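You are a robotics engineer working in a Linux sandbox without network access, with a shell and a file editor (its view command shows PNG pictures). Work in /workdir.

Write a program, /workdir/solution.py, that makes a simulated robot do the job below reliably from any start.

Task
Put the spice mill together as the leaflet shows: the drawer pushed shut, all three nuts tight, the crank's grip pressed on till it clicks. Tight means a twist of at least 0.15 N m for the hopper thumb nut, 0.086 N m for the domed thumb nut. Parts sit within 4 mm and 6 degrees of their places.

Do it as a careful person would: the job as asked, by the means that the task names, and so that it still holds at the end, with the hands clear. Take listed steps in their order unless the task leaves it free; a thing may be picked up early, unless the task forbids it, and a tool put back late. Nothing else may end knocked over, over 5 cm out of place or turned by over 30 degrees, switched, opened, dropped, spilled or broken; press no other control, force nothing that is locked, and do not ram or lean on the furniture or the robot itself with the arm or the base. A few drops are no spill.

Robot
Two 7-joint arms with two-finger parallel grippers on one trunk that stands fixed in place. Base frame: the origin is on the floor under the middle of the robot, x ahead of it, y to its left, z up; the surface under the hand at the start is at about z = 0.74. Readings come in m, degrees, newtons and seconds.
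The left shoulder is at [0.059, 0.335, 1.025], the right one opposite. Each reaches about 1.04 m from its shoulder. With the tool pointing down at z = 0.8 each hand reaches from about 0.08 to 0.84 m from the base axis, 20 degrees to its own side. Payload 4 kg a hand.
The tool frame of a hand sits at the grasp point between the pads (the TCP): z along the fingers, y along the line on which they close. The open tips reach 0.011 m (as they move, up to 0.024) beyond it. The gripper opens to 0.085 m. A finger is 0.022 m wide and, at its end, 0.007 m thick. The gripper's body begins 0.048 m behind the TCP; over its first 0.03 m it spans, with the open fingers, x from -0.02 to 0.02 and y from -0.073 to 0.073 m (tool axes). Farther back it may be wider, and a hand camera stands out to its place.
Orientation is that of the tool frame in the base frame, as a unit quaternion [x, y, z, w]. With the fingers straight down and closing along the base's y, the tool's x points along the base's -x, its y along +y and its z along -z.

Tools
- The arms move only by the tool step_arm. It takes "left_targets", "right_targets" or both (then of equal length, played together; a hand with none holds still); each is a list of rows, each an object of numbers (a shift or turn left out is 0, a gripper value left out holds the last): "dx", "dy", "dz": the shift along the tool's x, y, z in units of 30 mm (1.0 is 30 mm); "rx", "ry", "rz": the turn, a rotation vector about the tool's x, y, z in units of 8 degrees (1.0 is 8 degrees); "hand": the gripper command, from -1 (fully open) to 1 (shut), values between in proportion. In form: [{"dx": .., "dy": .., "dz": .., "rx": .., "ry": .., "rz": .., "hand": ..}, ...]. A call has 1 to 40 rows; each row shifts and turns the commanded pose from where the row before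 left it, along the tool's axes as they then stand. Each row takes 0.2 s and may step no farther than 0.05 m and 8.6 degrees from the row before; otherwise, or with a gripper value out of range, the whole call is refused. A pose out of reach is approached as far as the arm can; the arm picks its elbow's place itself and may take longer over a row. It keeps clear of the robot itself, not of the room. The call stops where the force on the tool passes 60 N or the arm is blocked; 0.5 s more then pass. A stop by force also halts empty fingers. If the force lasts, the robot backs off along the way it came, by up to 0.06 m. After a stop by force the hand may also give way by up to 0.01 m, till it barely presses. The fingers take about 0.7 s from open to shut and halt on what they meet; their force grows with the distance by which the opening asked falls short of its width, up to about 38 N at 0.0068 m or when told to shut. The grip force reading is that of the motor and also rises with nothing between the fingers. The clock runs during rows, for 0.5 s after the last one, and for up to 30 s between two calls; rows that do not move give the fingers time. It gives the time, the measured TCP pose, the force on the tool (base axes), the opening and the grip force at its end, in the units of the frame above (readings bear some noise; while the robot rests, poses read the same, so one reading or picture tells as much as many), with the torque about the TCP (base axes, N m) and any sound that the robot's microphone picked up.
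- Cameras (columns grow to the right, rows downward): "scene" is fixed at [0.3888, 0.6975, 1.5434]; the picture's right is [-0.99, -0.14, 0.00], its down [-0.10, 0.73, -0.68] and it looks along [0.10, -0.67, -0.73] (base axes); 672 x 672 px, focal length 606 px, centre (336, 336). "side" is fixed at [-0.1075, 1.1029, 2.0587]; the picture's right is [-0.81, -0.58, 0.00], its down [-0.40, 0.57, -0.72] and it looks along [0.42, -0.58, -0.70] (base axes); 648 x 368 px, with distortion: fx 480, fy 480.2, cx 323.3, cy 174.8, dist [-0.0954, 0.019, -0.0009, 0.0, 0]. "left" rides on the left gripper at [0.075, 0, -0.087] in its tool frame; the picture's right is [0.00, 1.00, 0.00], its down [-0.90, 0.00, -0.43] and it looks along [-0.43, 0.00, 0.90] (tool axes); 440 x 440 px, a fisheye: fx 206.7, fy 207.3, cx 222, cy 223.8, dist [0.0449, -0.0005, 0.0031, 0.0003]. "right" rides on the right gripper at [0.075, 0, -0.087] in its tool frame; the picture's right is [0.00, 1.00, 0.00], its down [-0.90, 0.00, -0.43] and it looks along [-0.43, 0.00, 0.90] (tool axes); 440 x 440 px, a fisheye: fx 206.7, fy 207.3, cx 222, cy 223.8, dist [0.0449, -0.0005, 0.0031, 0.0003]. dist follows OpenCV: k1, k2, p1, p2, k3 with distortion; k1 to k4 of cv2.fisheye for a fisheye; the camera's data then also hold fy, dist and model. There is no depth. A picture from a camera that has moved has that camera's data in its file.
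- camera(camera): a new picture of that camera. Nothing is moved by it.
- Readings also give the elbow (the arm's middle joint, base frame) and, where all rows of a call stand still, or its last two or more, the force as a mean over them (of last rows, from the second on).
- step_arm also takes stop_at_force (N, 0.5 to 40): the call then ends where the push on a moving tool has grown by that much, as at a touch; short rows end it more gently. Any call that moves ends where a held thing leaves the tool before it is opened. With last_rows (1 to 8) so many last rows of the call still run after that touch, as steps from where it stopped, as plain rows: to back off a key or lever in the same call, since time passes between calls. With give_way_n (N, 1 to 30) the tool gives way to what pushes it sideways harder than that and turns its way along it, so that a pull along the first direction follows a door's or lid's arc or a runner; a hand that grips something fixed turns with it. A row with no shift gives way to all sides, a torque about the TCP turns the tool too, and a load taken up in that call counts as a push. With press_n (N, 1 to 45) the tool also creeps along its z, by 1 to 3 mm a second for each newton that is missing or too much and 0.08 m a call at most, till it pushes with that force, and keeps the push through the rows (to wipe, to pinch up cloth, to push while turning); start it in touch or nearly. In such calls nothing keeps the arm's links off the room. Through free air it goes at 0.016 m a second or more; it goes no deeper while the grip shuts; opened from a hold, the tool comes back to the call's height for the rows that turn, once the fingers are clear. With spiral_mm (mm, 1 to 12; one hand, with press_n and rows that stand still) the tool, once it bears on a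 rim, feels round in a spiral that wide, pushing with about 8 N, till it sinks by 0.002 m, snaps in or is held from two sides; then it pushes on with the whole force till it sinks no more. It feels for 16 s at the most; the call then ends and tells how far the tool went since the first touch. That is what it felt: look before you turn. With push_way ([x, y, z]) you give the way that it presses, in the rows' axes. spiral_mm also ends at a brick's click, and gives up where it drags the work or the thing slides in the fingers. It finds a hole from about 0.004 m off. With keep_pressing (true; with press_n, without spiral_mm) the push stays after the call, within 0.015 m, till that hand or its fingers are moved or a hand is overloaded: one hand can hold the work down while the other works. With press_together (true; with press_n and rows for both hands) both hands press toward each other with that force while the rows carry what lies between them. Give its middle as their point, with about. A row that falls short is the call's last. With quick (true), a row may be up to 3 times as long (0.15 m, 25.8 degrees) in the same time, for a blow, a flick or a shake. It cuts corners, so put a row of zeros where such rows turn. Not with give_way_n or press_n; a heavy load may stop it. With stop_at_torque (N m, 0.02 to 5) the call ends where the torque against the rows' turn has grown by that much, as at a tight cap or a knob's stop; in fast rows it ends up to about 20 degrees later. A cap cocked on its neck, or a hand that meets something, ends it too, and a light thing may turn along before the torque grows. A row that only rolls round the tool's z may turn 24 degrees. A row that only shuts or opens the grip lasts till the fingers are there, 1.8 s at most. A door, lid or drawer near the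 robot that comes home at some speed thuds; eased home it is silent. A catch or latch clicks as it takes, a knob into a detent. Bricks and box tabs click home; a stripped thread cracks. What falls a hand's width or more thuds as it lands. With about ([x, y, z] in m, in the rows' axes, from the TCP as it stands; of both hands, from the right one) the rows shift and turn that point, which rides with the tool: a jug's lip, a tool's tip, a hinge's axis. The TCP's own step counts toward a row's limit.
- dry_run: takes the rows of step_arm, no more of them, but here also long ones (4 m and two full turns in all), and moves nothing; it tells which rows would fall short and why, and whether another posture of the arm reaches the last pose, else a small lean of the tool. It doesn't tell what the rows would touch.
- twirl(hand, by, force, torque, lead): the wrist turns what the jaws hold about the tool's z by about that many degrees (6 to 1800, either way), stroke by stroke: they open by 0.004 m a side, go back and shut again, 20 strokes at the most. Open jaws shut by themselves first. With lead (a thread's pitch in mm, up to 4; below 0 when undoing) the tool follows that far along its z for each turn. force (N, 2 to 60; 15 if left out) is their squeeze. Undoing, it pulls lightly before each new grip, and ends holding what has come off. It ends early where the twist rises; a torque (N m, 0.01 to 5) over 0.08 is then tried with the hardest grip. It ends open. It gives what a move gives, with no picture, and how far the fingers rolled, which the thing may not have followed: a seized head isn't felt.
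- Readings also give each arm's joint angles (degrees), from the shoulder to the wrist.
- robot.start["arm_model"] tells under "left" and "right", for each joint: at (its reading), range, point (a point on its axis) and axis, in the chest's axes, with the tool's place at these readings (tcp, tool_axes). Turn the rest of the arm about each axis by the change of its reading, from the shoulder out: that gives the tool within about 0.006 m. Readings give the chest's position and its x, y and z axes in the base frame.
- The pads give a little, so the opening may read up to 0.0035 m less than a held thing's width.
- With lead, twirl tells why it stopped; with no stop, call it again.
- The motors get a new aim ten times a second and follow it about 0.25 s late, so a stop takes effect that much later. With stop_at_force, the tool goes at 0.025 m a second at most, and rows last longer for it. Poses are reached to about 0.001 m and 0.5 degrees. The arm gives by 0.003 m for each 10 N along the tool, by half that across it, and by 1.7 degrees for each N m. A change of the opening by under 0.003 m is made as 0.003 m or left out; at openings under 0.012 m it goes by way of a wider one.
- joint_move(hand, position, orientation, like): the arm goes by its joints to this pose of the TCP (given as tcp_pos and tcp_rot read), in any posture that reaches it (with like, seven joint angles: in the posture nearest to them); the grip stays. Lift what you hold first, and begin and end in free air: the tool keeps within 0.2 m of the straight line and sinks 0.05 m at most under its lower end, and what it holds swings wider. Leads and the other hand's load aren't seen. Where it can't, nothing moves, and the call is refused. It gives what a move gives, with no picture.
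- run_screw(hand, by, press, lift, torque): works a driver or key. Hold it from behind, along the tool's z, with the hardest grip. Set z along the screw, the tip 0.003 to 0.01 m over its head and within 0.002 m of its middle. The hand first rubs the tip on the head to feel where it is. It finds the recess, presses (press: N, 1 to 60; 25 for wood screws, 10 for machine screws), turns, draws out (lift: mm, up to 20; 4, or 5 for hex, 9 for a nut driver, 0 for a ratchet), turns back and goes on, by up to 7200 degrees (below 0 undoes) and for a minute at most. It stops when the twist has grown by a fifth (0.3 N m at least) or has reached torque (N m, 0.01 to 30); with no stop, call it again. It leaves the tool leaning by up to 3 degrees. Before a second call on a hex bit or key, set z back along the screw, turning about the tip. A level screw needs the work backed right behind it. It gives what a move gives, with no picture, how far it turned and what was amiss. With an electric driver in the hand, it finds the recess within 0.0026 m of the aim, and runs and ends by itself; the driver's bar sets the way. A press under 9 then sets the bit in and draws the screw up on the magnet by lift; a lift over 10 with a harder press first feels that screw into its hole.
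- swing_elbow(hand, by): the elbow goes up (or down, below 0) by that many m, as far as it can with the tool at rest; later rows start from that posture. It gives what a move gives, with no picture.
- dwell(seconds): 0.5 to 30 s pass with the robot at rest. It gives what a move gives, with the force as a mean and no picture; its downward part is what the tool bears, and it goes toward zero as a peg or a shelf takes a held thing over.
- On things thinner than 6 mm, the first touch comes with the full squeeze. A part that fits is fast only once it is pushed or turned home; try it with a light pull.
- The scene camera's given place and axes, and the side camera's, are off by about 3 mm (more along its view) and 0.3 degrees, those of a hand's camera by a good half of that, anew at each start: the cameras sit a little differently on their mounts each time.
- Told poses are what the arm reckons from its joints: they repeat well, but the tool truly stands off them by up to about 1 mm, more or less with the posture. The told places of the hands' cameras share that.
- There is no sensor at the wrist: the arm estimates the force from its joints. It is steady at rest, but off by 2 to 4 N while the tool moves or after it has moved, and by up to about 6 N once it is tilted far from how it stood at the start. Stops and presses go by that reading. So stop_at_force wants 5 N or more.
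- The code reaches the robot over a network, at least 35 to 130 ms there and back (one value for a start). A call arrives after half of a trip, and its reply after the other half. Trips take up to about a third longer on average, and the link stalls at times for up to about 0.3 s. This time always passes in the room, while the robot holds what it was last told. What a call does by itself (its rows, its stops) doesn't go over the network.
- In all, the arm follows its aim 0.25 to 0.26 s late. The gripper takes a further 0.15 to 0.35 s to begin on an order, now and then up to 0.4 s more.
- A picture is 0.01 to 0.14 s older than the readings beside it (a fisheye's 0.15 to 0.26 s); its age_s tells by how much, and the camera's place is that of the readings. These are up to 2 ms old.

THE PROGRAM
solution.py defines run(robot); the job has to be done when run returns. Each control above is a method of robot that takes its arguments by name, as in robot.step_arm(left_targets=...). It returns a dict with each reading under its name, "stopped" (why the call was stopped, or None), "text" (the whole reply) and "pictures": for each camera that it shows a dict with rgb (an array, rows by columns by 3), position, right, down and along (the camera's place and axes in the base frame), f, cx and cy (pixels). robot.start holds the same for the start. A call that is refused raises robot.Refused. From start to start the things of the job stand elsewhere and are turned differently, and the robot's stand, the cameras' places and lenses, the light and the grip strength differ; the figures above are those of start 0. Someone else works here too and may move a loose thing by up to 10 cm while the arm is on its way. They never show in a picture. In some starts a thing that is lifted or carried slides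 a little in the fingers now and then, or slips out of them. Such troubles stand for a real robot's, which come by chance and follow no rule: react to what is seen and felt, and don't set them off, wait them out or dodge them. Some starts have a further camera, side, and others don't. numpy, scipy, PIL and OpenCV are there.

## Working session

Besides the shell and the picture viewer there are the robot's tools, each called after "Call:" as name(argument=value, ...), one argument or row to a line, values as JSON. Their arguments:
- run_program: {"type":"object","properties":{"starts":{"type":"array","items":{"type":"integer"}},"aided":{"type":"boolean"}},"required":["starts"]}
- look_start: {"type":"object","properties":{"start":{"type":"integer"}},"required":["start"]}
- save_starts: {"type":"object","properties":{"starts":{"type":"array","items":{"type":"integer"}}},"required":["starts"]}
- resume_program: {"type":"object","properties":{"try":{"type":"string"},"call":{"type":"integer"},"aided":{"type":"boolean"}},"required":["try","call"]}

Start 0 reads:
time: 0.0
left_tcp_pos: [0.411, 0.2063, 1.1194]
left_tcp_rot: [0.0, 1.0, 0.0, 0.001]
left_ft_force: [0.0, 0.0, 0.0]
left_wrist_torque: [0.0, 0.0, 0.0]
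left_grip_width: 0.0852
left_gripper_force: 0.1
left_joint angles: [-6.3, 10.0, -31.4, 83.6, 5.2, 87.9, 155.2]
left_elbow: [0.1278, 0.344, 1.4401]
right_tcp_pos: [0.4331, -0.1548, 1.1066]
right_tcp_rot: [0.0, 1.0, -0.001, -0.001]
right_ft_force: [0.0, 0.0, 0.0]
right_wrist_torque: [0.0, 0.0, 0.0]
right_grip_width: 0.0852
right_gripper_force: 0.1
right_joint angles: [1.7, 16.3, -32.4, 78.8, 8.7, 87.5, 146.6]
right_elbow: [0.1748, -0.3331, 1.43]
chest position: [-0.0002, 0.0002, 1.0249]
chest axes: [[1.0, 0.0004, 0.0], [-0.0004, 1.0, 0.0], [0.0, 0.0, 1.0]]
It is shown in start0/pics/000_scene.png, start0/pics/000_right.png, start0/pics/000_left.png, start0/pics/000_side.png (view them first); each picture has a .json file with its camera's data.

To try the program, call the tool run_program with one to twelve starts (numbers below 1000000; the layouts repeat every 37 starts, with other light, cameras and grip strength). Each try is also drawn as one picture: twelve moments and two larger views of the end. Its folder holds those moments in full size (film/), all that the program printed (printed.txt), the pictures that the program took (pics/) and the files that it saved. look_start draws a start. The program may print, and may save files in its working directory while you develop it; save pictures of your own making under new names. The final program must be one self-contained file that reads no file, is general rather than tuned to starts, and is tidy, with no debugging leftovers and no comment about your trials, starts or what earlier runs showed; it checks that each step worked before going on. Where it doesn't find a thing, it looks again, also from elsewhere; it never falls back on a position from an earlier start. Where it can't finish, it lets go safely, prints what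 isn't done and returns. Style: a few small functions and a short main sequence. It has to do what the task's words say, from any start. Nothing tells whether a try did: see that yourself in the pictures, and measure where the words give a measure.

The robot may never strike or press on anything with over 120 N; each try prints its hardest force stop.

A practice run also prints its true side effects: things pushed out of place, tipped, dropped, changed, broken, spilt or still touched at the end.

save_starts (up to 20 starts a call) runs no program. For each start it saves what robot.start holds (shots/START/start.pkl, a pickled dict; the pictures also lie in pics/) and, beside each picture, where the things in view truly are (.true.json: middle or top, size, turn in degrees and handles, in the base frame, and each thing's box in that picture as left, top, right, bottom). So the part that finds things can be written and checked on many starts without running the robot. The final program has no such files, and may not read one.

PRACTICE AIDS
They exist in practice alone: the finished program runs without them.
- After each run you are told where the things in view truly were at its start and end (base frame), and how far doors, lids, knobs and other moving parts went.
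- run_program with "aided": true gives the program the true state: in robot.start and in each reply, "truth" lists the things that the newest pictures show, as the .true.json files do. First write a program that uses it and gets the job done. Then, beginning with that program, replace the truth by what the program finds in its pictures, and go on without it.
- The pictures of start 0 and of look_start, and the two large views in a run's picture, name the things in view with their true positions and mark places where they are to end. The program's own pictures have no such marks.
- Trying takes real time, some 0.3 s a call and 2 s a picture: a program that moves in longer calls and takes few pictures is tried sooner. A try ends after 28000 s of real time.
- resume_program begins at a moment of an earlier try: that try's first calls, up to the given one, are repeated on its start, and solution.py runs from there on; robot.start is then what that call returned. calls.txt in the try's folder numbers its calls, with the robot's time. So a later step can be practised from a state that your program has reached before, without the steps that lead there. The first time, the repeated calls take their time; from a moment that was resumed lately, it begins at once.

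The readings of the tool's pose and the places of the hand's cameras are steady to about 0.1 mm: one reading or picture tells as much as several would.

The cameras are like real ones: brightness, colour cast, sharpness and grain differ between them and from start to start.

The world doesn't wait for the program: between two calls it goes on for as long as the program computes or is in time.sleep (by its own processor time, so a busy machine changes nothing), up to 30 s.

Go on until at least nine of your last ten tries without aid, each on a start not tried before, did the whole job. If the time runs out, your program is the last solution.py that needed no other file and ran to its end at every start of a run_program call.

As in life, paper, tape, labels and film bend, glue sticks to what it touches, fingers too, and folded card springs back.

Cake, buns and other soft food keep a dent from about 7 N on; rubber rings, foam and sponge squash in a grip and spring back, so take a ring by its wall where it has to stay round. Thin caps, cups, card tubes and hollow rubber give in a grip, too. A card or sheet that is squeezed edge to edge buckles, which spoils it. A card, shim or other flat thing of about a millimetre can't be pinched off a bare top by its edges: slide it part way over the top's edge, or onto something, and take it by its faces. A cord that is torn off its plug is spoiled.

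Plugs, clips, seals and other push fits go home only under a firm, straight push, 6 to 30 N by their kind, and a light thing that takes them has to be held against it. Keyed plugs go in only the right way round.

```bash
cd /workdir; ls -laR . | head -50; for f in start0/pics/*.json; do echo $f; cat $f; echo; done; nproc; python3 -c "import cv2, scipy, numpy; print(cv2.__version__, scipy.__version__, numpy.__version__)"; pip list 2>/dev/null
```

```text
.:
total 16
drwxr-xr-x  4 agent agent 4096 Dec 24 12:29 .
drwxr-xr-x 22 root  root  4096 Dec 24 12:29 ..
drwxr-xr-x  2 agent agent 4096 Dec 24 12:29 pics
drwxr-xr-x  3 agent agent 4096 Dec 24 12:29 start0

./pics:
total 8
drwxr-xr-x 2 agent agent 4096 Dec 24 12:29 .
drwxr-xr-x 4 agent agent 4096 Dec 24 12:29 ..

./start0:
total 12
drwxr-xr-x 3 agent agent 4096 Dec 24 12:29 .
drwxr-xr-x 4 agent agent 4096 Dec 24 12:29 ..
drwxr-xr-x 2 agent agent 4096 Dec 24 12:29 pics

./start0/pics:
total 1556
drwxr-xr-x 2 agent agent   4096 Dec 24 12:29 .
drwxr-xr-x 3 agent agent   4096 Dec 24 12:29 ..
-rw-r--r-- 1 agent agent    271 Jan  1  1970 000_left.json
-rw-r--r-- 1 agent agent 265701 Jan  1  1970 000_left.png
-rw-r--r-- 1 agent agent    270 Jan  1  1970 000_right.json
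-rw-r--r-- 1 agent agent 266560 Jan  1  1970 000_right.png
-rw-r--r-- 1 agent agent    199 Jan  1  1970 000_scene.json
-rw-r--r-- 1 agent agent 667366 Jan  1  1970 000_scene.png
-rw-r--r-- 1 agent agent    275 Jan  1  1970 000_side.json
-rw-r--r-- 1 agent agent 364417 Jan  1  1970 000_side.png
start0/pics/000_left.json
{"position": [0.3352, 0.2069, 1.2066], "right": [-0.0002, 1.0, 0.0002], "down": [0.9024, 0.0001, 0.4309], "along": [0.4309, 0.0003, -0.9024], "f": 206.7, "cx": 222.0, "cy": 223.8, "fy": 207.3, "dist": [0.0449, -0.0005, 0.0031, 0.0003], "model": "fisheye", "age_s": 0.219}
start0/pics/000_right.json
{"position": [0.3583, -0.1538, 1.1942], "right": [0.0, 1.0, -0.0015], "down": [0.9036, 0.0007, 0.4283], "along": [0.4283, -0.0014, -0.9036], "f": 206.7, "cx": 222.0, "cy": 223.8, "fy": 207.3, "dist": [0.0449, -0.0005, 0.0031, 0.0003], "model": "fisheye", "age_s": 0.181}
start0/pics/000_scene.json
{"position": [0.3888, 0.6975, 1.5434], "right": [-0.9898, -0.1428, 0.0], "down": [-0.1049, 0.7271, -0.6785], "along": [0.0969, -0.6715, -0.7346], "f": 606.2, "cx": 336.0, "cy": 336.0, "age_s": 0.093}
start0/pics/000_side.json
{"position": [-0.1075, 1.1029, 2.0587], "right": [-0.8148, -0.5798, 0.0], "down": [-0.4046, 0.5686, -0.7162], "along": [0.4152, -0.5836, -0.6979], "f": 480.0, "cx": 323.3, "cy": 174.8, "fy": 480.2, "dist": [-0.0954, 0.019, -0.0009, 0.0, 0], "model": "radial", "age_s": 0.116}
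2
4.12.0 1.16.1 2.3.5
```

View /workdir/start0/pics/000_scene.png

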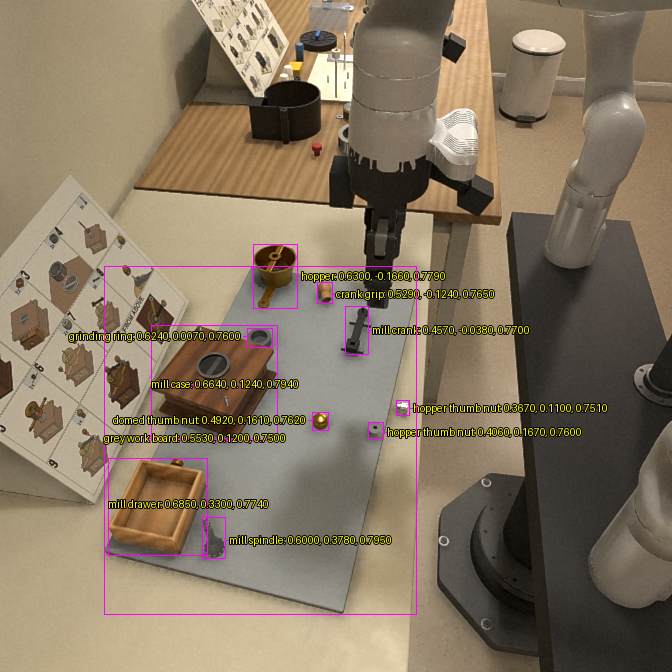

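View /workdir/start0/pics/000_right.png

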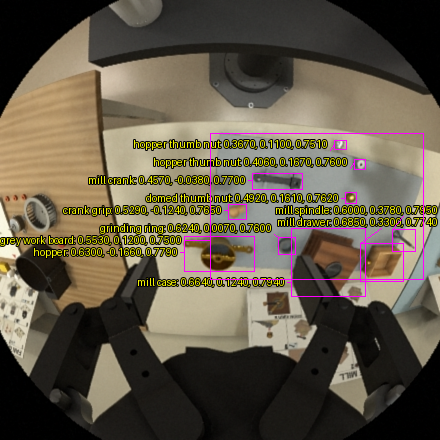

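View /workdir/start0/pics/000_left.png

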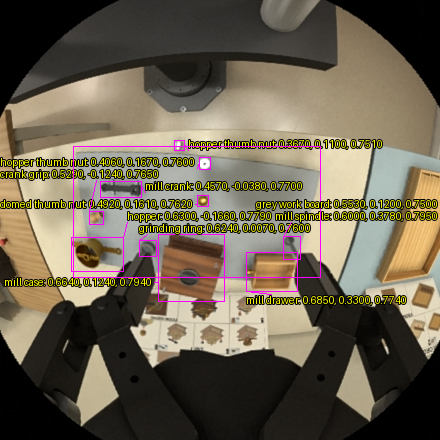

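View /workdir/start0/pics/000_side.png

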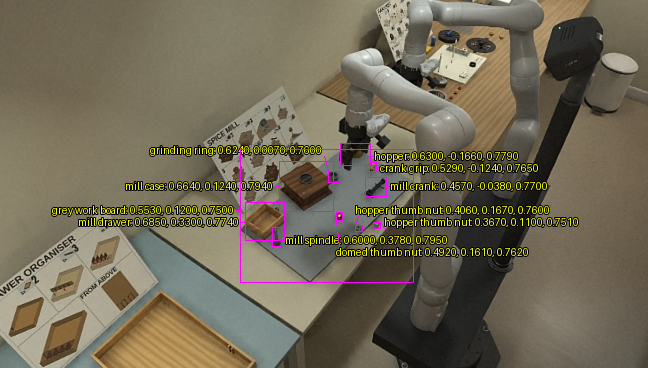

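Call:
save_starts(
  starts=[0,1,2,3,4,5,6,7,8,9,10,11,12,13,14,15,16,17,18,19],
)

```text
shots/0: start.pkl, pics/000_scene.true.json, pics/000_right.true.json, pics/000_left.true.json, pics/000_side.true.json
shots/1: start.pkl, pics/000_scene.true.json, pics/000_right.true.json, pics/000_left.true.json, pics/000_side.true.json
shots/2: start.pkl, pics/000_scene.true.json, pics/000_right.true.json, pics/000_left.true.json, pics/000_side.true.json
shots/3: start.pkl, pics/000_scene.true.json, pics/000_right.true.json, pics/000_left.true.json, pics/000_side.true.json
shots/4: start.pkl, pics/000_scene.true.json, pics/000_right.true.json, pics/000_left.true.json, pics/000_side.true.json
shots/5: start.pkl, pics/000_scene.true.json, pics/000_right.true.json, pics/000_left.true.json, pics/000_side.true.json
shots/6: start.pkl, pics/000_scene.true.json, pics/000_right.true.json, pics/000_left.true.json, pics/000_side.true.json
shots/7: start.pkl, pics/000_scene.true.json, pics/000_right.true.json, pics/000_left.true.json, pics/000_side.true.json
shots/8: start.pkl, pics/000_scene.true.json, pics/000_right.true.json, pics/000_left.true.json, pics/000_side.true.json
shots/9: start.pkl, pics/000_scene.true.json, pics/000_right.true.json, pics/000_left.true.json, pics/000_side.true.json
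shots/10: start.pkl, pics/000_scene.true.json, pics/000_right.true.json, pics/000_left.true.json, pics/000_side.true.json
shots/11: start.pkl, pics/000_scene.true.json, pics/000_right.true.json, pics/000_left.true.json, pics/000_side.true.json
shots/12: start.pkl, pics/000_scene.true.json, pics/000_right.true.json, pics/000_left.true.json, pics/000_side.true.json
shots/13: start.pkl, pics/000_scene.true.json, pics/000_right.true.json, pics/000_left.true.json, pics/000_side.true.json
shots/14: start.pkl, pics/000_scene.true.json, pics/000_right.true.json, pics/000_left.true.json, pics/000_side.true.json
shots/15: start.pkl, pics/000_scene.true.json, pics/000_right.true.json, pics/000_left.true.json, pics/000_side.true.json
shots/16: start.pkl, pics/000_scene.true.json, pics/000_right.true.json, pics/000_left.true.json, pics/000_side.true.json
shots/17: start.pkl, pics/000_scene.true.json, pics/000_right.true.json, pics/000_left.true.json, pics/000_side.true.json
shots/18: start.pkl, pics/000_scene.true.json, pics/000_right.true.json, pics/000_left.true.json, pics/000_side.true.json
shots/19: start.pkl, pics/000_scene.true.json, pics/000_right.true.json, pics/000_left.true.json, pics/000_side.true.json
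```

Call:
save_starts(
  starts=[20,21,22,23,24,25,26,27,28,29,30,31,32,33,34,35,36],
)

```text
shots/20: start.pkl, pics/000_scene.true.json, pics/000_right.true.json, pics/000_left.true.json, pics/000_side.true.json
shots/21: start.pkl, pics/000_scene.true.json, pics/000_right.true.json, pics/000_left.true.json, pics/000_side.true.json
shots/22: start.pkl, pics/000_scene.true.json, pics/000_right.true.json, pics/000_left.true.json, pics/000_side.true.json
shots/23: start.pkl, pics/000_scene.true.json, pics/000_right.true.json, pics/000_left.true.json, pics/000_side.true.json
shots/24: start.pkl, pics/000_scene.true.json, pics/000_right.true.json, pics/000_left.true.json, pics/000_side.true.json
shots/25: start.pkl, pics/000_scene.true.json, pics/000_right.true.json, pics/000_left.true.json, pics/000_side.true.json
shots/26: start.pkl, pics/000_scene.true.json, pics/000_right.true.json, pics/000_left.true.json, pics/000_side.true.json
shots/27: start.pkl, pics/000_scene.true.json, pics/000_right.true.json, pics/000_left.true.json, pics/000_side.true.json
shots/28: start.pkl, pics/000_scene.true.json, pics/000_right.true.json, pics/000_left.true.json, pics/000_side.true.json
shots/29: start.pkl, pics/000_scene.true.json, pics/000_right.true.json, pics/000_left.true.json, pics/000_side.true.json
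shots/30: start.pkl, pics/000_scene.true.json, pics/000_right.true.json, pics/000_left.true.json, pics/000_side.true.json
shots/31: start.pkl, pics/000_scene.true.json, pics/000_right.true.json, pics/000_left.true.json, pics/000_side.true.json
shots/32: start.pkl, pics/000_scene.true.json, pics/000_right.true.json, pics/000_left.true.json, pics/000_side.true.json
shots/33: start.pkl, pics/000_scene.true.json, pics/000_right.true.json, pics/000_left.true.json, pics/000_side.true.json
shots/34: start.pkl, pics/000_scene.true.json, pics/000_right.true.json, pics/000_left.true.json, pics/000_side.true.json
shots/35: start.pkl, pics/000_scene.true.json, pics/000_right.true.json, pics/000_left.true.json, pics/000_side.true.json
shots/36: start.pkl, pics/000_scene.true.json, pics/000_right.true.json, pics/000_left.true.json, pics/000_side.true.json
```

```bash
cd /workdir; ls shots/0 shots/0/pics; cat shots/0/pics/000_scene.true.json; echo; python3 -c "
import pickle
s=pickle.load(open('shots/0/start.pkl','rb'))
for k,v in s.items():
    if k=='pictures':
        for c,p in v.items(): print(c,{a:(b if a!='rgb' else b.shape) for a,b in p.items()})
    else: print(k,':',v)
"
```

```text
shots/0:
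pics
start.pkl

shots/0/pics:
000_left.json
000_left.png
000_left.true.json
000_right.json
000_right.png
000_right.true.json
000_scene.json
000_scene.png
000_scene.true.json
000_side.json
000_side.png
000_side.true.json
{"time_s": 0.0, "things": [{"name": "mill case", "centre": [0.664, 0.124, 0.794], "size": [0.14, 0.14, 0.084], "yaw": 76.0, "tilt": 0, "foot_top_z": [0.752, 0.836], "box": [151, 325, 277, 440]}, {"name": "mill drawer", "centre": [0.685, 0.33, 0.774], "size": [0.092, 0.122, 0.044], "yaw": -3.0, "tilt": 0, "foot_top_z": [0.752, 0.796], "box": [108, 458, 207, 555]}, {"name": "grinding ring", "centre": [0.624, 0.007, 0.76], "size": [0.042, 0.042, 0.016], "yaw": 91.0, "tilt": 0, "foot_top_z": [0.752, 0.768], "box": [247, 328, 272, 347]}, {"name": "mill spindle", "centre": [0.6, 0.378, 0.795], "size": [0.028, 0.028, 0.086], "yaw": 96.0, "tilt": 0, "foot_top_z": [0.752, 0.838], "box": [202, 517, 225, 558]}, {"name": "hopper", "centre": [0.63, -0.166, 0.779], "size": [0.178, 0.082, 0.054], "yaw": -96.0, "tilt": 0, "foot_top_z": [0.752, 0.806], "box": [253, 244, 297, 308]}, {"name": "mill crank", "centre": [0.457, -0.038, 0.77], "size": [0.106, 0.022, 0.02], "yaw": -96.0, "tilt": 0, "foot_top_z": [0.76, 0.78], "box": [345, 306, 368, 354]}, {"name": "hopper thumb nut", "centre": [0.367, 0.11, 0.751], "size": [0.022, 0.022, 0.017], "yaw": -96.0, "tilt": 90, "foot_top_z": [0.737, 0.764], "box": [396, 400, 409, 415]}, {"name": "hopper thumb nut", "centre": [0.406, 0.167, 0.76], "size": [0.022, 0.022, 0.017], "yaw": -137.0, "tilt": 0, "foot_top_z": [0.752, 0.769], "box": [368, 422, 383, 438]}, {"name": "domed thumb nut", "centre": [0.492, 0.161, 0.762], "size": [0.024, 0.024, 0.021], "yaw": -119.0, "tilt": 0, "foot_top_z": [0.752, 0.773], "box": [312, 412, 328, 430]},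 {"name": "crank grip", "centre": [0.529, -0.124, 0.765], "size": [0.027, 0.027, 0.036], "yaw": 111.0, "tilt": 78, "foot_top_z": [0.748, 0.782], "box": [317, 282, 332, 303]}, {"name": "grey work board", "centre": [0.553, 0.12, 0.75], "size": [0.6, 0.33, 0.02], "yaw": -96.0, "tilt": 0, "foot_top_z": [0.74, 0.76], "box": [104, 266, 416, 614]}]}
stopped : None
text : time: 0.0
left_tcp_pos: [0.411, 0.2063, 1.1194]
left_tcp_rot: [0.0, 1.0, 0.0, 0.001]
left_ft_force: [0.0, 0.0, 0.0]
left_wrist_torque: [0.0, 0.0, 0.0]
left_grip_width: 0.0852
left_gripper_force: 0.1
left_joint angles: [-6.3, 10.0, -31.4, 83.6, 5.2, 87.9, 155.2]
left_elbow: [0.1278, 0.344, 1.4401]
right_tcp_pos: [0.4331, -0.1548, 1.1066]
right_tcp_rot: [0.0, 1.0, -0.001, -0.001]
right_ft_force: [0.0, 0.0, 0.0]
right_wrist_torque: [0.0, 0.0, 0.0]
right_grip_width: 0.0852
right_gripper_force: 0.1
right_joint angles: [1.7, 16.3, -32.4, 78.8, 8.7, 87.5, 146.6]
right_elbow: [0.1748, -0.3331, 1.43]
chest position: [-0.0002, 0.0002, 1.0249]
chest axes: [[1.0, 0.0004, 0.0], [-0.0004, 1.0, 0.0], [0.0, 0.0, 1.0]]
time : 0.0
left_tcp_pos : [0.411, 0.2063, 1.1194]
left_tcp_rot : [0.0, 1.0, 0.0, 0.001]
left_ft_force : [0.0, 0.0, 0.0]
left_wrist_torque : [0.0, 0.0, 0.0]
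left_grip_width : 0.0852
left_gripper_force : 0.1
left_joint angles : [-6.3, 10.0, -31.4, 83.6, 5.2, 87.9, 155.2]
left_elbow : [0.1278, 0.344, 1.4401]
right_tcp_pos : [0.4331, -0.1548, 1.1066]
right_tcp_rot : [0.0, 1.0, -0.001, -0.001]
right_ft_force : [0.0, 0.0, 0.0]
right_wrist_torque : [0.0, 0.0, 0.0]
right_grip_width : 0.0852
right_gripper_force : 0.1
right_joint angles : [1.7, 16.3, -32.4, 78.8, 8.7, 87.5, 146.6]
right_elbow : [0.1748, -0.3331, 1.43]
chest position : [-0.0002, 0.0002, 1.0249]
chest axes : [[1.0, 0.0004, 0.0], [-0.0004, 1.0, 0.0], [0.0, 0.0, 1.0]]
scene {'position': array([0.3888, 0.6975, 1.5434]), 'right': array([-0.9898, -0.1428,  0.    ]), 'down': array([-0.1049,  0.7271, -0.6785]), 'along': array([ 0.0969, -0.6715, -0.7346]), 'f': 606.2, 'cx': 336.0, 'cy': 336.0, 'age_s': 0.093, 'rgb': (672, 672, 3)}
right {'position': array([ 0.3583, -0.1538,  1.1942]), 'right': array([ 0.    ,  1.    , -0.0015]), 'down': array([9.036e-01, 7.000e-04, 4.283e-01]), 'along': array([ 0.4283, -0.0014, -0.9036]), 'f': 206.7, 'cx': 222.0, 'cy': 223.8, 'fy': 207.3, 'dist': array([ 0.0449, -0.0005,  0.0031,  0.0003]), 'model': 'fisheye', 'age_s': 0.181, 'rgb': (440, 440, 3)}
left {'position': array([0.3352, 0.2069, 1.2066]), 'right': array([-2.e-04,  1.e+00,  2.e-04]), 'down': array([9.024e-01, 1.000e-04, 4.309e-01]), 'along': array([ 4.309e-01,  3.000e-04, -9.024e-01]), 'f': 206.7, 'cx': 222.0, 'cy': 223.8, 'fy': 207.3, 'dist': array([ 0.0449, -0.0005,  0.0031,  0.0003]), 'model': 'fisheye', 'age_s': 0.219, 'rgb': (440, 440, 3)}
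side {'position': array([-0.1075,  1.1029,  2.0587]), 'right': array([-0.8148, -0.5798,  0.    ]), 'down': array([-0.4046,  0.5686, -0.7162]), 'along': array([ 0.4152, -0.5836, -0.6979]), 'f': 480.0, 'cx': 323.3, 'cy': 174.8, 'fy': 480.2, 'dist': array([-0.0954,  0.019 , -0.0009,  0.    ,  0.    ]), 'model': 'radial', 'age_s': 0.116, 'rgb': (368, 648, 3)}
arm_model : {'left': {'at': [-6.34, 9.96, -31.37, 83.55, 5.23, 87.88, 155.15], 'range': [[-175.0, 175.0], [-126.0, 126.0], [-175.0, 175.0], [2.0, 145.0], [-175.0, 175.0], [-117.0, 117.0], [-175.0, 175.0]], 'point': [[0.06, 0.33, -0.1284], [0.0594, 0.3353, 0.0], [0.0949, 0.3457, 0.2072], [0.1284, 0.3439, 0.415], [0.3148, 0.2507, 0.408], [0.4108, 0.2061, 0.4042], [0.4109, 0.206, 0.2367]], 'axis': [[0.0, 0.0, -1.0], [-0.1105, 0.9939, 0.0], [0.1719, 0.0191, 0.9849], [0.4153, 0.9052, -0.09], [0.907, -0.4197, -0.0362], [0.42, 0.9075, 0.001], [0.0011, 0.0006, -1.0]], 'slides': [False, False, False, False, False, False, False], 'tcp': [0.411, 0.2061, 0.0947], 'tool_axes': [[-1.0, -0.0002, -0.0011], [-0.0002, 1.0, 0.0006], [0.0011, 0.0006, -1.0]]}, 'right': {'at': [1.68, 16.31, -32.38, 78.79, 8.67, 87.49, 146.57], 'range': [[-175.0, 175.0], [-126.0, 126.0], [-175.0, 175.0], [2.0, 145.0], [-175.0, 175.0], [-117.0, 117.0], [-175.0, 175.0]], 'point': [[0.06, -0.33, -0.1284], [0.0602, -0.3354, 0.0], [0.1194, -0.34, 0.2019], [0.175, -0.333, 0.4048], [0.3454, -0.213, 0.3961], [0.4336, -0.1546, 0.3913], [0.4332, -0.1547, 0.2238]], 'axis': [[0.0, 0.0, 1.0], [-0.0294, 0.9996, 0.0], [-0.2808, -0.0083, -0.9597], [-0.5386, 0.829, 0.1504], [-0.8338, -0.5501, 0.046], [-0.5507, 0.8347, -0.0001], [0.0018, 0.0013, 1.0]], 'slides': [False, False, False, False, False, False, False], 'tcp': [0.433, -0.1549, 0.0818], 'tool_axes': [[-1.0, 0.0003, 0.0018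], [0.0003, 1.0, -0.0013], [-0.0018, -0.0013, -1.0]]}}
```

```bash
cd /workdir; python3 -c "
import json,pickle
for s in range(37):
    d=json.load(open(f'shots/{s}/pics/000_scene.true.json'))
    st=pickle.load(open(f'shots/{s}/start.pkl','rb'))
    print(s, list(st['pictures'])[3:], 'L',st['left_tcp_pos'],'R',st['right_tcp_pos'], 'cam',st['pictures']['scene']['position'], round(st['pictures']['scene']['f']), st['chest position'])
" | head -40; python3 -c "
import json,pickle
for s in range(0,37,4):
    d={}
    for c in ['scene','left','right']:
        for i,t in enumerate(json.load(open(f'/workdir/shots/{s}/pics/000_{c}.true.json'))['things']):
            d[(t['name'],tuple(t['centre']))]=t
    print(s)
    for t in d.values(): print('  ',t['name'],t['centre'],t['size'],t['yaw'],t['tilt'])
"
```

```text
0 ['side'] L [0.411, 0.2063, 1.1194] R [0.4331, -0.1548, 1.1066] cam [0.3888 0.6975 1.5434] 606 [-0.0002, 0.0002, 1.0249]
1 ['side'] L [0.4604, 0.2899, 1.0438] R [0.4554, -0.0642, 1.0808] cam [ 0.9114 -0.5061  1.4451] 774 [0.0001, 0.0, 1.0248]
2 ['side'] L [0.4251, 0.1755, 1.0611] R [0.4347, -0.1486, 1.0656] cam [0.5701 0.6388 1.5535] 875 [0.0001, 0.0, 1.0249]
3 ['side'] L [0.4463, 0.1124, 1.0685] R [0.478, -0.2581, 1.0346] cam [ 0.8591 -0.5607  1.5909] 752 [-0.0001, 0.0001, 1.0248]
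4 ['side'] L [0.3749, 0.0324, 1.1251] R [0.4137, -0.3541, 1.1055] cam [0.3544 0.5926 1.5822] 607 [-0.0001, 0.0001, 1.0249]
5 ['side'] L [0.4492, 0.0989, 1.1187] R [0.4489, -0.3067, 1.0921] cam [0.1265 0.9252 1.7139] 923 [-0.0001, -0.0001, 1.0248]
6 ['side'] L [0.4291, 0.1648, 1.1043] R [0.5175, -0.1648, 1.0221] cam [ 0.2726 -0.7773  1.3732] 856 [0.0001, -0.0, 1.0249]
7 ['side'] L [0.4296, 0.1641, 1.1003] R [0.4807, -0.2536, 1.0379] cam [0.2531 0.7661 1.8257] 923 [-0.0001, -0.0001, 1.0248]
8 ['side'] L [0.4903, 0.2335, 1.0436] R [0.4424, -0.1255, 1.0714] cam [ 0.4322 -0.6803  1.3892] 638 [0.0001, -0.0001, 1.0247]
9 ['side'] L [0.5412, 0.0467, 1.0965] R [0.4381, -0.3218, 1.097] cam [ 0.3715 -0.7973  1.4272] 734 [-0.0, -0.0001, 1.0249]
10 ['side'] L [0.5308, 0.4199, 1.0287] R [0.4528, -0.0805, 1.026] cam [ 0.4275 -0.6218  1.5009] 594 [0.0, 0.0002, 1.0248]
11 ['side'] L [0.4347, 0.1503, 1.062] R [0.4254, -0.1746, 1.0705] cam [ 0.2296 -0.6554  1.486 ] 777 [0.0001, 0.0, 1.0249]
12 ['side'] L [0.4789, 0.2562, 1.0577] R [0.445, -0.1167, 1.0489] cam [ 0.4078 -0.6703  1.4685] 606 [-0.0001, -0.0002, 1.0248]
13 ['side'] L [0.4833, 0.2477, 1.0305] R [0.4774, -0.2603, 1.0734] cam [0.3542 0.7677 1.4095] 730 [0.0, -0.0001, 1.0249]
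14 ['side'] L [0.4322, 0.1575, 1.0561] R [0.4253, -0.1747, 1.0937] cam [0.3083 1.0434 1.7316] 923 [0.0001, 0.0001, 1.0246]
15 ['side'] L [0.4215, 0.1846, 1.1152] R [0.4886, -0.238, 1.028] cam [0.3124 0.7845 1.5462] 738 [-0.0, -0.0, 1.0248]
16 ['side'] L [0.4254, 0.1743, 1.1203] R [0.4087, -0.2104, 1.1051] cam [0.2465 0.6133 1.5703] 723 [0.0001, 0.0001, 1.0249]
17 ['side'] L [0.51, 0.1879, 1.0287] R [0.4208, -0.1858, 1.0707] cam [ 0.151  -0.775   1.8216] 923 [-0.0001, -0.0001, 1.0248]
18 ['side'] L [0.5429, 0.0204, 1.0693] R [0.497, -0.3688, 1.0196] cam [ 0.17   -0.8008  1.8329] 923 [-0.0001, -0.0001, 1.0248]
19 ['side'] L [0.422, 0.1829, 1.0754] R [0.4914, -0.2321, 1.041] cam [0.5206 0.8118 1.3878] 887 [0.0001, 0.0, 1.0247]
20 ['side'] L [0.4462, 0.3103, 1.0475] R [0.4306, -0.1605, 1.0875] cam [ 0.4951 -0.6692  1.3742] 594 [0.0001, 0.0, 1.0246]
21 ['side'] L [0.4497, 0.4133, 1.0799] R [0.4531, -0.0804, 1.037] cam [ 0.2649 -0.438   1.3882] 695 [-0.0002, -0.0, 1.0248]
22 ['side'] L [0.4089, 0.2118, 1.1047] R [0.4766, -0.2605, 1.0315] cam [0.8486 0.3439 1.6065] 709 [-0.0001, -0.0, 1.0249]
23 ['side'] L [0.4859, 0.3964, 1.1105] R [0.5305, -0.1188, 1.0218] cam [0.2626 0.9367 1.7305] 919 [-0.0, 0.0, 1.0249]
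24 ['side'] L [0.4681, 0.2779, 1.0228] R [0.4983, -0.2179, 1.0214] cam [-1.1000e-03  4.2990e-01  1.5188e+00] 809 [-0.0001, 0.0001, 1.0249]
25 ['side'] L [0.5134, 0.1771, 1.0461] R [0.4868, -0.2405, 1.0448] cam [ 0.154  -0.9365  1.674 ] 923 [-0.0, -0.0, 1.025]
26 ['side'] L [0.4952, 0.2234, 1.031] R [0.4376, -0.1404, 1.0442] cam [0.1594 0.997  1.7512] 923 [0.0001, -0.0, 1.0249]
27 ['side'] L [0.5393, 0.0664, 1.0718] R [0.4033, -0.2218, 1.1221] cam [ 0.1151 -0.606   1.3339] 828 [0.0, -0.0001, 1.0247]
28 ['side'] L [0.4412, 0.1289, 1.1023] R [0.4087, -0.2105, 1.1018] cam [ 0.178  -0.9318  1.7631] 923 [0.0001, -0.0001, 1.0247]
29 ['side'] L [0.4408, 0.1312, 1.1123] R [0.4727, -0.2693, 1.065] cam [ 0.7952 -0.6955  1.8992] 802 [0.0, 0.0, 1.0249]
30 ['side'] L [0.4963, 0.2223, 1.0625] R [0.4937, -0.2266, 1.0653] cam [ 0.8141 -0.558   1.5578] 774 [0.0001, -0.0001, 1.0248]
31 ['side'] L [0.4563, 0.2938, 1.0859] R [0.3753, -0.0243, 1.0649] cam [0.2416 0.6943 1.5601] 660 [0.0, -0.0, 1.025]
32 ['side'] L [0.488, 0.2387, 1.0574] R [0.5109, -0.1854, 1.0355] cam [ 0.8473 -0.5203  1.5041] 763 [0.0001, -0.0001, 1.0248]
33 ['side'] L [0.4596, 0.2897, 1.0588] R [0.4368, -0.1432, 1.1279] cam [0.4172 0.8138 1.4624] 683 [0.0001, 0.0002, 1.025]
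34 ['side'] L [0.4153, 0.1972, 1.1284] R [0.427, -0.1716, 1.1057] cam [ 0.4771 -0.6068  1.4151] 560 [0.0002, -0.0, 1.0247]
35 ['side'] L [0.4398, 0.1334, 1.1154] R [0.4797, -0.2552, 1.024] cam [ 0.1767 -0.723   1.4459] 762 [0.0001, -0.0, 1.0249]
36 ['side'] L [0.4097, 0.209, 1.101] R [0.4177, -0.1921, 1.1055] cam [ 0.9383 -0.647   1.4776] 768 [0.0001, 0.0002, 1.0248]
0
   mill case [0.664, 0.124, 0.794] [0.14, 0.14, 0.084] 76.0 0
   mill drawer [0.685, 0.33, 0.774] [0.092, 0.122, 0.044] -3.0 0
   grinding ring [0.624, 0.007, 0.76] [0.042, 0.042, 0.016] 91.0 0
   mill spindle [0.6, 0.378, 0.795] [0.028, 0.028, 0.086] 96.0 0
   hopper [0.63, -0.166, 0.779] [0.178, 0.082, 0.054] -96.0 0
   mill crank [0.457, -0.038, 0.77] [0.106, 0.022, 0.02] -96.0 0
   hopper thumb nut [0.367, 0.11, 0.751] [0.022, 0.022, 0.017] -96.0 90
   hopper thumb nut [0.406, 0.167, 0.76] [0.022, 0.022, 0.017] -137.0 0
   domed thumb nut [0.492, 0.161, 0.762] [0.024, 0.024, 0.021] -119.0 0
   crank grip [0.529, -0.124, 0.765] [0.027, 0.027, 0.036] 111.0 78
   grey work board [0.553, 0.12, 0.75] [0.6, 0.33, 0.02] -96.0 0
4
   mill case [0.559, 0.001, 0.794] [0.14, 0.14, 0.084] -91.0 0
   mill drawer [0.525, 0.182, 0.774] [0.092, 0.122, 0.044] -14.0 0
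   grinding ring [0.529, -0.114, 0.76] [0.042, 0.042, 0.016] -1.0 0
   mill spindle [0.65, 0.214, 0.795] [0.028, 0.028, 0.086] -106.0 0
   hopper [0.552, -0.32, 0.776] [0.178, 0.082, 0.054] -32.0 10
   mill crank [0.441, -0.164, 0.77] [0.106, 0.022, 0.02] -91.0 0
   hopper thumb nut [0.427, -0.286, 0.76] [0.022, 0.022, 0.017] -27.0 0
   hopper thumb nut [0.741, 0.029, 0.748] [0.022, 0.022, 0.017] -111.0 0
   domed thumb nut [0.373, -0.157, 0.762] [0.024, 0.024, 0.021] 140.0 0
   crank grip [0.676, -0.011, 0.764] [0.027, 0.027, 0.036] 15.0 76
   grey work board [0.524, 0.001, 0.75] [0.6, 0.33, 0.02] -91.0 0
8
   mill case [0.557, 0.076, 0.794] [0.14, 0.14, 0.084] -89.0 0
   mill drawer [0.512, 0.35, 0.774] [0.092, 0.122, 0.044] 69.0 0
   grinding ring [0.54, 0.237, 0.76] [0.042, 0.042, 0.016] -162.0 0
   mill spindle [0.735, 0.11, 0.748] [0.028, 0.028, 0.086] 85.0 98
   hopper [0.489, -0.259, 0.773] [0.178, 0.082, 0.054] -173.0 12
   mill crank [0.446, -0.093, 0.77] [0.106, 0.022, 0.02] -89.0 0
   hopper thumb nut [0.39, 0.125, 0.76] [0.022, 0.022, 0.017] 57.0 0
   hopper thumb nut [0.363, -0.167, 0.76] [0.022, 0.022, 0.017] 131.0 0
   domed thumb nut [0.689, -0.168, 0.762] [0.024, 0.024, 0.021] 110.0 0
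   crank grip [0.454, 0.038, 0.765] [0.027, 0.027, 0.036] -27.0 78
   grey work board [0.522, 0.075, 0.75] [0.6, 0.33, 0.02] -89.0 0
12
   mill case [0.532, 0.166, 0.794] [0.14, 0.14, 0.084] -72.0 0
   mill drawer [0.46, 0.374, 0.774] [0.092, 0.122, 0.044] -162.0 0
   grinding ring [0.714, 0.061, 0.756] [0.042, 0.042, 0.016] -79.0 26
   mill spindle [0.638, 0.316, 0.795] [0.028, 0.028, 0.086] -144.0 0
   hopper [0.691, -0.079, 0.779] [0.178, 0.082, 0.054] 103.0 0
   mill crank [0.463, -0.031, 0.77] [0.106, 0.022, 0.02] -88.0 0
   hopper thumb nut [0.446, -0.26, 0.748] [0.022, 0.022, 0.017] -36.0 0
   hopper thumb nut [0.391, 0.22, 0.76] [0.022, 0.022, 0.017] 175.0 0
   domed thumb nut [0.733, 0.121, 0.752] [0.024, 0.024, 0.021] -47.0 90
   crank grip [0.555, -0.228, 0.752] [0.027, 0.027, 0.036] 175.0 76
   grey work board [0.536, 0.139, 0.75] [0.6, 0.33, 0.02] -87.0 0
16
   mill case [0.735, 0.135, 0.794] [0.14, 0.14, 0.084] -84.0 0
   mill drawer [0.606, 0.328, 0.774] [0.092, 0.122, 0.044] 118.0 0
   grinding ring [0.785, -0.069, 0.748] [0.042, 0.042, 0.016] -21.0 0
   mill spindle [0.5, 0.177, 0.795] [0.028, 0.028, 0.086] 69.0 0
   hopper [0.687, -0.24, 0.779] [0.178, 0.082, 0.054] 70.0 0
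   mill crank [0.51, -0.104, 0.77] [0.106, 0.022, 0.02] -97.0 0
   hopper thumb nut [0.412, 0.098, 0.751] [0.022, 0.022, 0.017] -114.0 90
   hopper thumb nut [0.455, -0.034, 0.76] [0.022, 0.022, 0.017] -69.0 0
   domed thumb nut [0.456, -0.246, 0.75] [0.024, 0.024, 0.021] 91.0 0
   crank grip [0.514, -0.271, 0.752] [0.027, 0.027, 0.036] -151.0 76
   grey work board [0.61, 0.052, 0.75] [0.6, 0.33, 0.02] -97.0 0
20
   mill case [0.472, 0.12, 0.794] [0.14, 0.14, 0.084] -168.0 0
   mill drawer [0.465, 0.292, 0.774] [0.092, 0.122, 0.044] -94.0 0
   grinding ring [0.736, 0.276, 0.755] [0.042, 0.042, 0.016] -98.0 20
   mill spindle [0.638, 0.393, 0.795] [0.028, 0.028, 0.086] 67.0 0
   hopper [0.702, 0.104, 0.779] [0.178, 0.082, 0.054] -85.0 0
   mill crank [0.45, -0.051, 0.77] [0.106, 0.022, 0.02] -94.0 0
   hopper thumb nut [0.493, -0.186, 0.76] [0.022, 0.022, 0.017] -134.0 0
   hopper thumb nut [0.576, -0.214, 0.751] [0.022, 0.022, 0.017] -2.0 90
   domed thumb nut [0.398, -0.007, 0.762] [0.024, 0.024, 0.021] 122.0 0
   crank grip [0.61, 0.108, 0.765] [0.027, 0.027, 0.036] -27.0 78
   grey work board [0.543, 0.109, 0.75] [0.6, 0.33, 0.02] -94.0 0
24
   mill case [0.455, 0.056, 0.794] [0.14, 0.14, 0.084] -180.0 0
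   mill drawer [0.494, 0.226, 0.774] [0.092, 0.122, 0.044] 97.0 0
   grinding ring [0.625, 0.192, 0.754] [0.042, 0.042, 0.016] -7.0 18
   mill spindle [0.671, 0.007, 0.767] [0.028, 0.028, 0.086] 100.0 70
   hopper [0.574, -0.153, 0.779] [0.178, 0.082, 0.054] -90.0 0
   mill crank [0.385, -0.143, 0.77] [0.106, 0.022, 0.02] -86.0 0
   hopper thumb nut [0.288, 0.107, 0.76] [0.022, 0.022, 0.017] -8.0 0
   hopper thumb nut [0.401, -0.061, 0.76] [0.022, 0.022, 0.017] -5.0 0
   domed thumb nut [0.256, -0.093, 0.751] [0.024, 0.024, 0.021] -2.0 153
   crank grip [0.403, -0.367, 0.753] [0.027, 0.027, 0.036] -39.0 78
   leaflet [0.779, -0.086, 0.873] [0.42, 0.193, 0.265] -96.0 0
   grey work board [0.453, 0.029, 0.75] [0.6, 0.33, 0.02] -86.0 0
28
   mill case [0.354, 0.089, 0.794] [0.14, 0.14, 0.084] -1.0 0
   mill drawer [0.52, 0.16, 0.774] [0.092, 0.122, 0.044] 41.0 0
   grinding ring [0.525, 0.019, 0.76] [0.042, 0.042, 0.016] 155.0 0
   mill spindle [0.589, 0.029, 0.795] [0.028, 0.028, 0.086] -136.0 0
   hopper [0.268, -0.088, 0.776] [0.178, 0.082, 0.054] 96.0 21
   mill crank [0.365, -0.109, 0.77] [0.106, 0.022, 0.02] -91.0 0
   hopper thumb nut [0.49, -0.129, 0.76] [0.022, 0.022, 0.017] -3.0 0
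   hopper thumb nut [0.451, -0.236, 0.76] [0.022, 0.022, 0.017] 4.0 0
   domed thumb nut [0.624, -0.109, 0.75] [0.024, 0.024, 0.021] 108.0 0
   crank grip [0.629, -0.056, 0.758] [0.027, 0.027, 0.036] -87.0 137
   grey work board [0.448, 0.056, 0.75] [0.6, 0.33, 0.02] -91.0 0
32
   mill case [0.587, 0.014, 0.794] [0.14, 0.14, 0.084] -95.0 0
   mill drawer [0.466, 0.255, 0.774] [0.092, 0.122, 0.044] 134.0 0
   grinding ring [0.606, 0.179, 0.76] [0.042, 0.042, 0.016] -53.0 0
   mill spindle [0.618, 0.243, 0.795] [0.028, 0.028, 0.086] 28.0 0
   hopper [0.625, -0.181, 0.779] [0.178, 0.082, 0.054] -95.0 0
   mill crank [0.458, -0.143, 0.77] [0.106, 0.022, 0.02] -95.0 0
   hopper thumb nut [0.482, -0.013, 0.76] [0.022, 0.022, 0.017] 82.0 0
   hopper thumb nut [0.733, -0.186, 0.751] [0.022, 0.022, 0.017] -97.0 90
   domed thumb nut [0.376, 0.053, 0.75] [0.024, 0.024, 0.021] -94.0 0
   crank grip [0.519, -0.253, 0.765] [0.027, 0.027, 0.036] -79.0 78
   grey work board [0.552, 0.017, 0.75] [0.6, 0.33, 0.02] -95.0 0
36
   mill case [0.621, 0.085, 0.794] [0.14, 0.14, 0.084] -88.0 0
   mill drawer [0.465, 0.154, 0.774] [0.092, 0.122, 0.044] 175.0 0
   grinding ring [0.758, 0.132, 0.757] [0.042, 0.042, 0.016] 153.0 28
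   mill spindle [0.675, 0.271, 0.795] [0.028, 0.028, 0.086] 12.0 0
   hopper [0.72, -0.151, 0.779] [0.178, 0.082, 0.054] -106.0 0
   mill crank [0.511, -0.085, 0.77] [0.106, 0.022, 0.02] -89.0 0
   hopper thumb nut [0.41, -0.051, 0.748] [0.022, 0.022, 0.017] -53.0 0
   hopper thumb nut [0.565, -0.333, 0.748] [0.022, 0.022, 0.017] -168.0 0
   domed thumb nut [0.575, -0.105, 0.762] [0.024, 0.024, 0.021] 63.0 0
   crank grip [0.485, -0.248, 0.753] [0.027, 0.027, 0.036] -150.0 90
   grey work board [0.586, 0.084, 0.75] [0.6, 0.33, 0.02] -88.0 0
```

```bash
cd /workdir; mkdir -p tools; cat > tools/truth.py <<'E'
import json,pickle
def things(s):
    d={}
    for c in ['scene','left','right','side']:
        try: L=json.load(open(f'/workdir/shots/{s}/pics/000_{c}.true.json'))['things']
        except FileNotFoundError: continue
        for t in L: d[(t['name'],tuple(t['centre']))]=t
    return list(d.values())
E
python3 -c "
import sys; sys.path.insert(0,'tools')
from truth import *
import numpy as np
names=['mill case','mill drawer','grinding ring','mill spindle','hopper','mill crank','hopper thumb nut','domed thumb nut','crank grip']
print('start | case x y yaw(rel board) | drawer ring spindle hopper crank nut nut dome grip (tilt/z mm)')
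for s in range(37):
    T=things(s); b=[t for t in T if t['name']=='grey work board'][0]
    o=f'{s:2d} '
    for n in names:
        for t in T:
            if t['name']==n:
                if n=='mill case': o+=f\"({t['centre'][0]:.2f},{t['centre'][1]:+.2f},{t['yaw']:4.0f}) \"
                o+=f\"{t['tilt']:3d}/{round(t['centre'][2]*1000)-700:2d} \"
    print(o, set(t['name'] for t in T)-set(names)-{'grey work board','leaflet'} or '')
"
```

```text
start | case x y yaw(rel board) | drawer ring spindle hopper crank nut nut dome grip (tilt/z mm)
 0 (0.66,+0.12,  76)   0/94   0/74   0/60   0/95   0/79   0/70  90/51   0/60   0/62  78/65  
 1 (0.56,+0.15, -90)   0/94   0/74  26/56   0/95   0/79   0/70   0/48   0/60   0/62  78/53  
 2 (0.58,+0.14, -90)   0/94   0/74   0/60  55/75   0/79   0/70   0/60   0/60   0/50  78/53  
 3 (0.51,-0.01, -22)   0/94   0/74  19/54   0/95   0/79   0/70   0/60   0/48   0/50  90/65  
 4 (0.56,+0.00, -91)   0/94   0/74   0/60   0/95  10/76   0/70   0/60   0/48   0/62  76/64  
 5 (0.68,+0.06, 171)   0/94   0/74   0/60  97/49   5/74   0/70   0/60   0/60   0/62  78/65  
 6 (0.57,+0.02, -54)   0/94   0/74   0/60   0/83   0/79   0/70   0/60   0/60   0/62  78/53  
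 7 (0.58,-0.02, -95)   0/94   0/74   0/60  97/49   0/79   0/70   0/48   0/60   0/62  78/65  
 8 (0.56,+0.08, -89)   0/94   0/74   0/60  98/48  12/73   0/70   0/60   0/60   0/62  78/65  
 9 (0.55,-0.02, -90)   0/94   0/74   0/60  98/49   0/79   0/70   0/48   0/48   0/62  90/65  
10 (0.66,+0.38,  22)   0/94   0/74   0/60   0/95   0/79   0/70   0/60   0/60   0/62  78/53  
11 (0.69,+0.13,  81)   0/94   0/74   0/60   0/95   0/79   0/70   0/60   0/48   0/62  78/65  
12 (0.53,+0.17, -72)   0/94   0/74  26/56   0/95   0/79   0/70   0/48   0/60  90/52  76/52  
13 (0.57,+0.10,  62)   0/94   0/74  19/54   0/83   0/79   0/70   0/48   0/60   0/50  90/65  
14 (0.46,+0.12, 169)   0/94   0/74   0/60  98/49   0/79   0/70   0/60   0/60  90/52  77/52  
15 (0.60,+0.11, -94)   0/94   9/71   0/60   0/95   0/79   0/70   0/48   0/60   0/50  90/65  
16 (0.73,+0.14, -84)   0/94   0/74   0/48   0/95   0/79   0/70  90/51   0/60   0/50  76/52  
17 (0.71,+0.13,  89)   0/94   0/74   0/60   0/95   0/79   0/70   0/48   0/60   0/62  78/65  
18 (0.35,-0.04, 167)   0/94   0/74   0/60   0/95   0/79   0/70  90/51   0/60   0/62  78/65  {'impeller thumb nut'}
19 (0.71,+0.08, -92)   0/94   0/74   0/60   0/95   0/79   0/70   0/60   0/60   0/62  76/64  
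20 (0.47,+0.12,-168)   0/94   0/74  20/55   0/95   0/79   0/70   0/60  90/51   0/62  78/65  
21 (0.59,+0.19, -93)   0/94   0/74   0/60   0/95   0/79   0/70  90/51   0/48   0/62  78/65  
22 (0.53,-0.03, 167)   0/94   0/74  32/58  69/68   0/79   0/70   0/60   0/60   0/62  78/65  
23 (0.71,+0.18, -89)   0/94   0/74  33/58   0/83   0/79   0/70   0/60   0/60   0/62  78/53  
24 (0.46,+0.06,-180)   0/94   0/74  18/54  70/67   0/79   0/70   0/60   0/60 153/51  78/53  
25 (0.56,+0.04,  76)   0/94   0/74   0/60   0/83   0/79   0/70   0/60   0/60   0/62  78/65  
26 (0.69,+0.12, 153)   0/94   0/74   0/60   0/95   0/79   0/70   0/48   0/60   0/62  78/65  
27 (0.52,-0.02, -91)   0/94   0/74   0/60   0/95   0/79   0/70   0/48   0/60   0/62  78/65  
28 (0.35,+0.09,  -1)   0/94   0/74   0/60   0/95  21/76   0/70   0/60   0/60   0/50 137/58  
29 (0.41,+0.02,   5)   0/94   0/74  18/54   0/95   0/79   0/70   0/48 180/48   0/62  78/53  
30 (0.56,+0.02,-106)   0/94   0/74   0/60   0/95   0/79   0/70   0/60   0/48   0/62  76/52  
31 (0.50,+0.22,  81)   0/94   0/74   0/60   0/95   0/79   0/70   0/60   0/60 118/51  78/52  
32 (0.59,+0.01, -95)   0/94   0/74   0/60   0/95   0/79   0/70   0/60  90/51   0/50  78/65  
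33 (0.55,+0.14, -91)   0/94   0/74   0/60  67/69   6/76   0/70   0/60  90/51   0/62 137/58  
34 (0.58,+0.12,  -5)   0/94   0/74   0/60   0/95   0/79   0/70   0/60   0/48   0/50  78/53  
35 (0.47,-0.01, -87)   0/94   0/74  25/56   0/95   0/79   0/70   0/60   0/48   0/62  77/52  
36 (0.62,+0.09, -88)   0/94   0/74  28/57   0/95   0/79   0/70   0/48   0/48   0/62  90/53  
```

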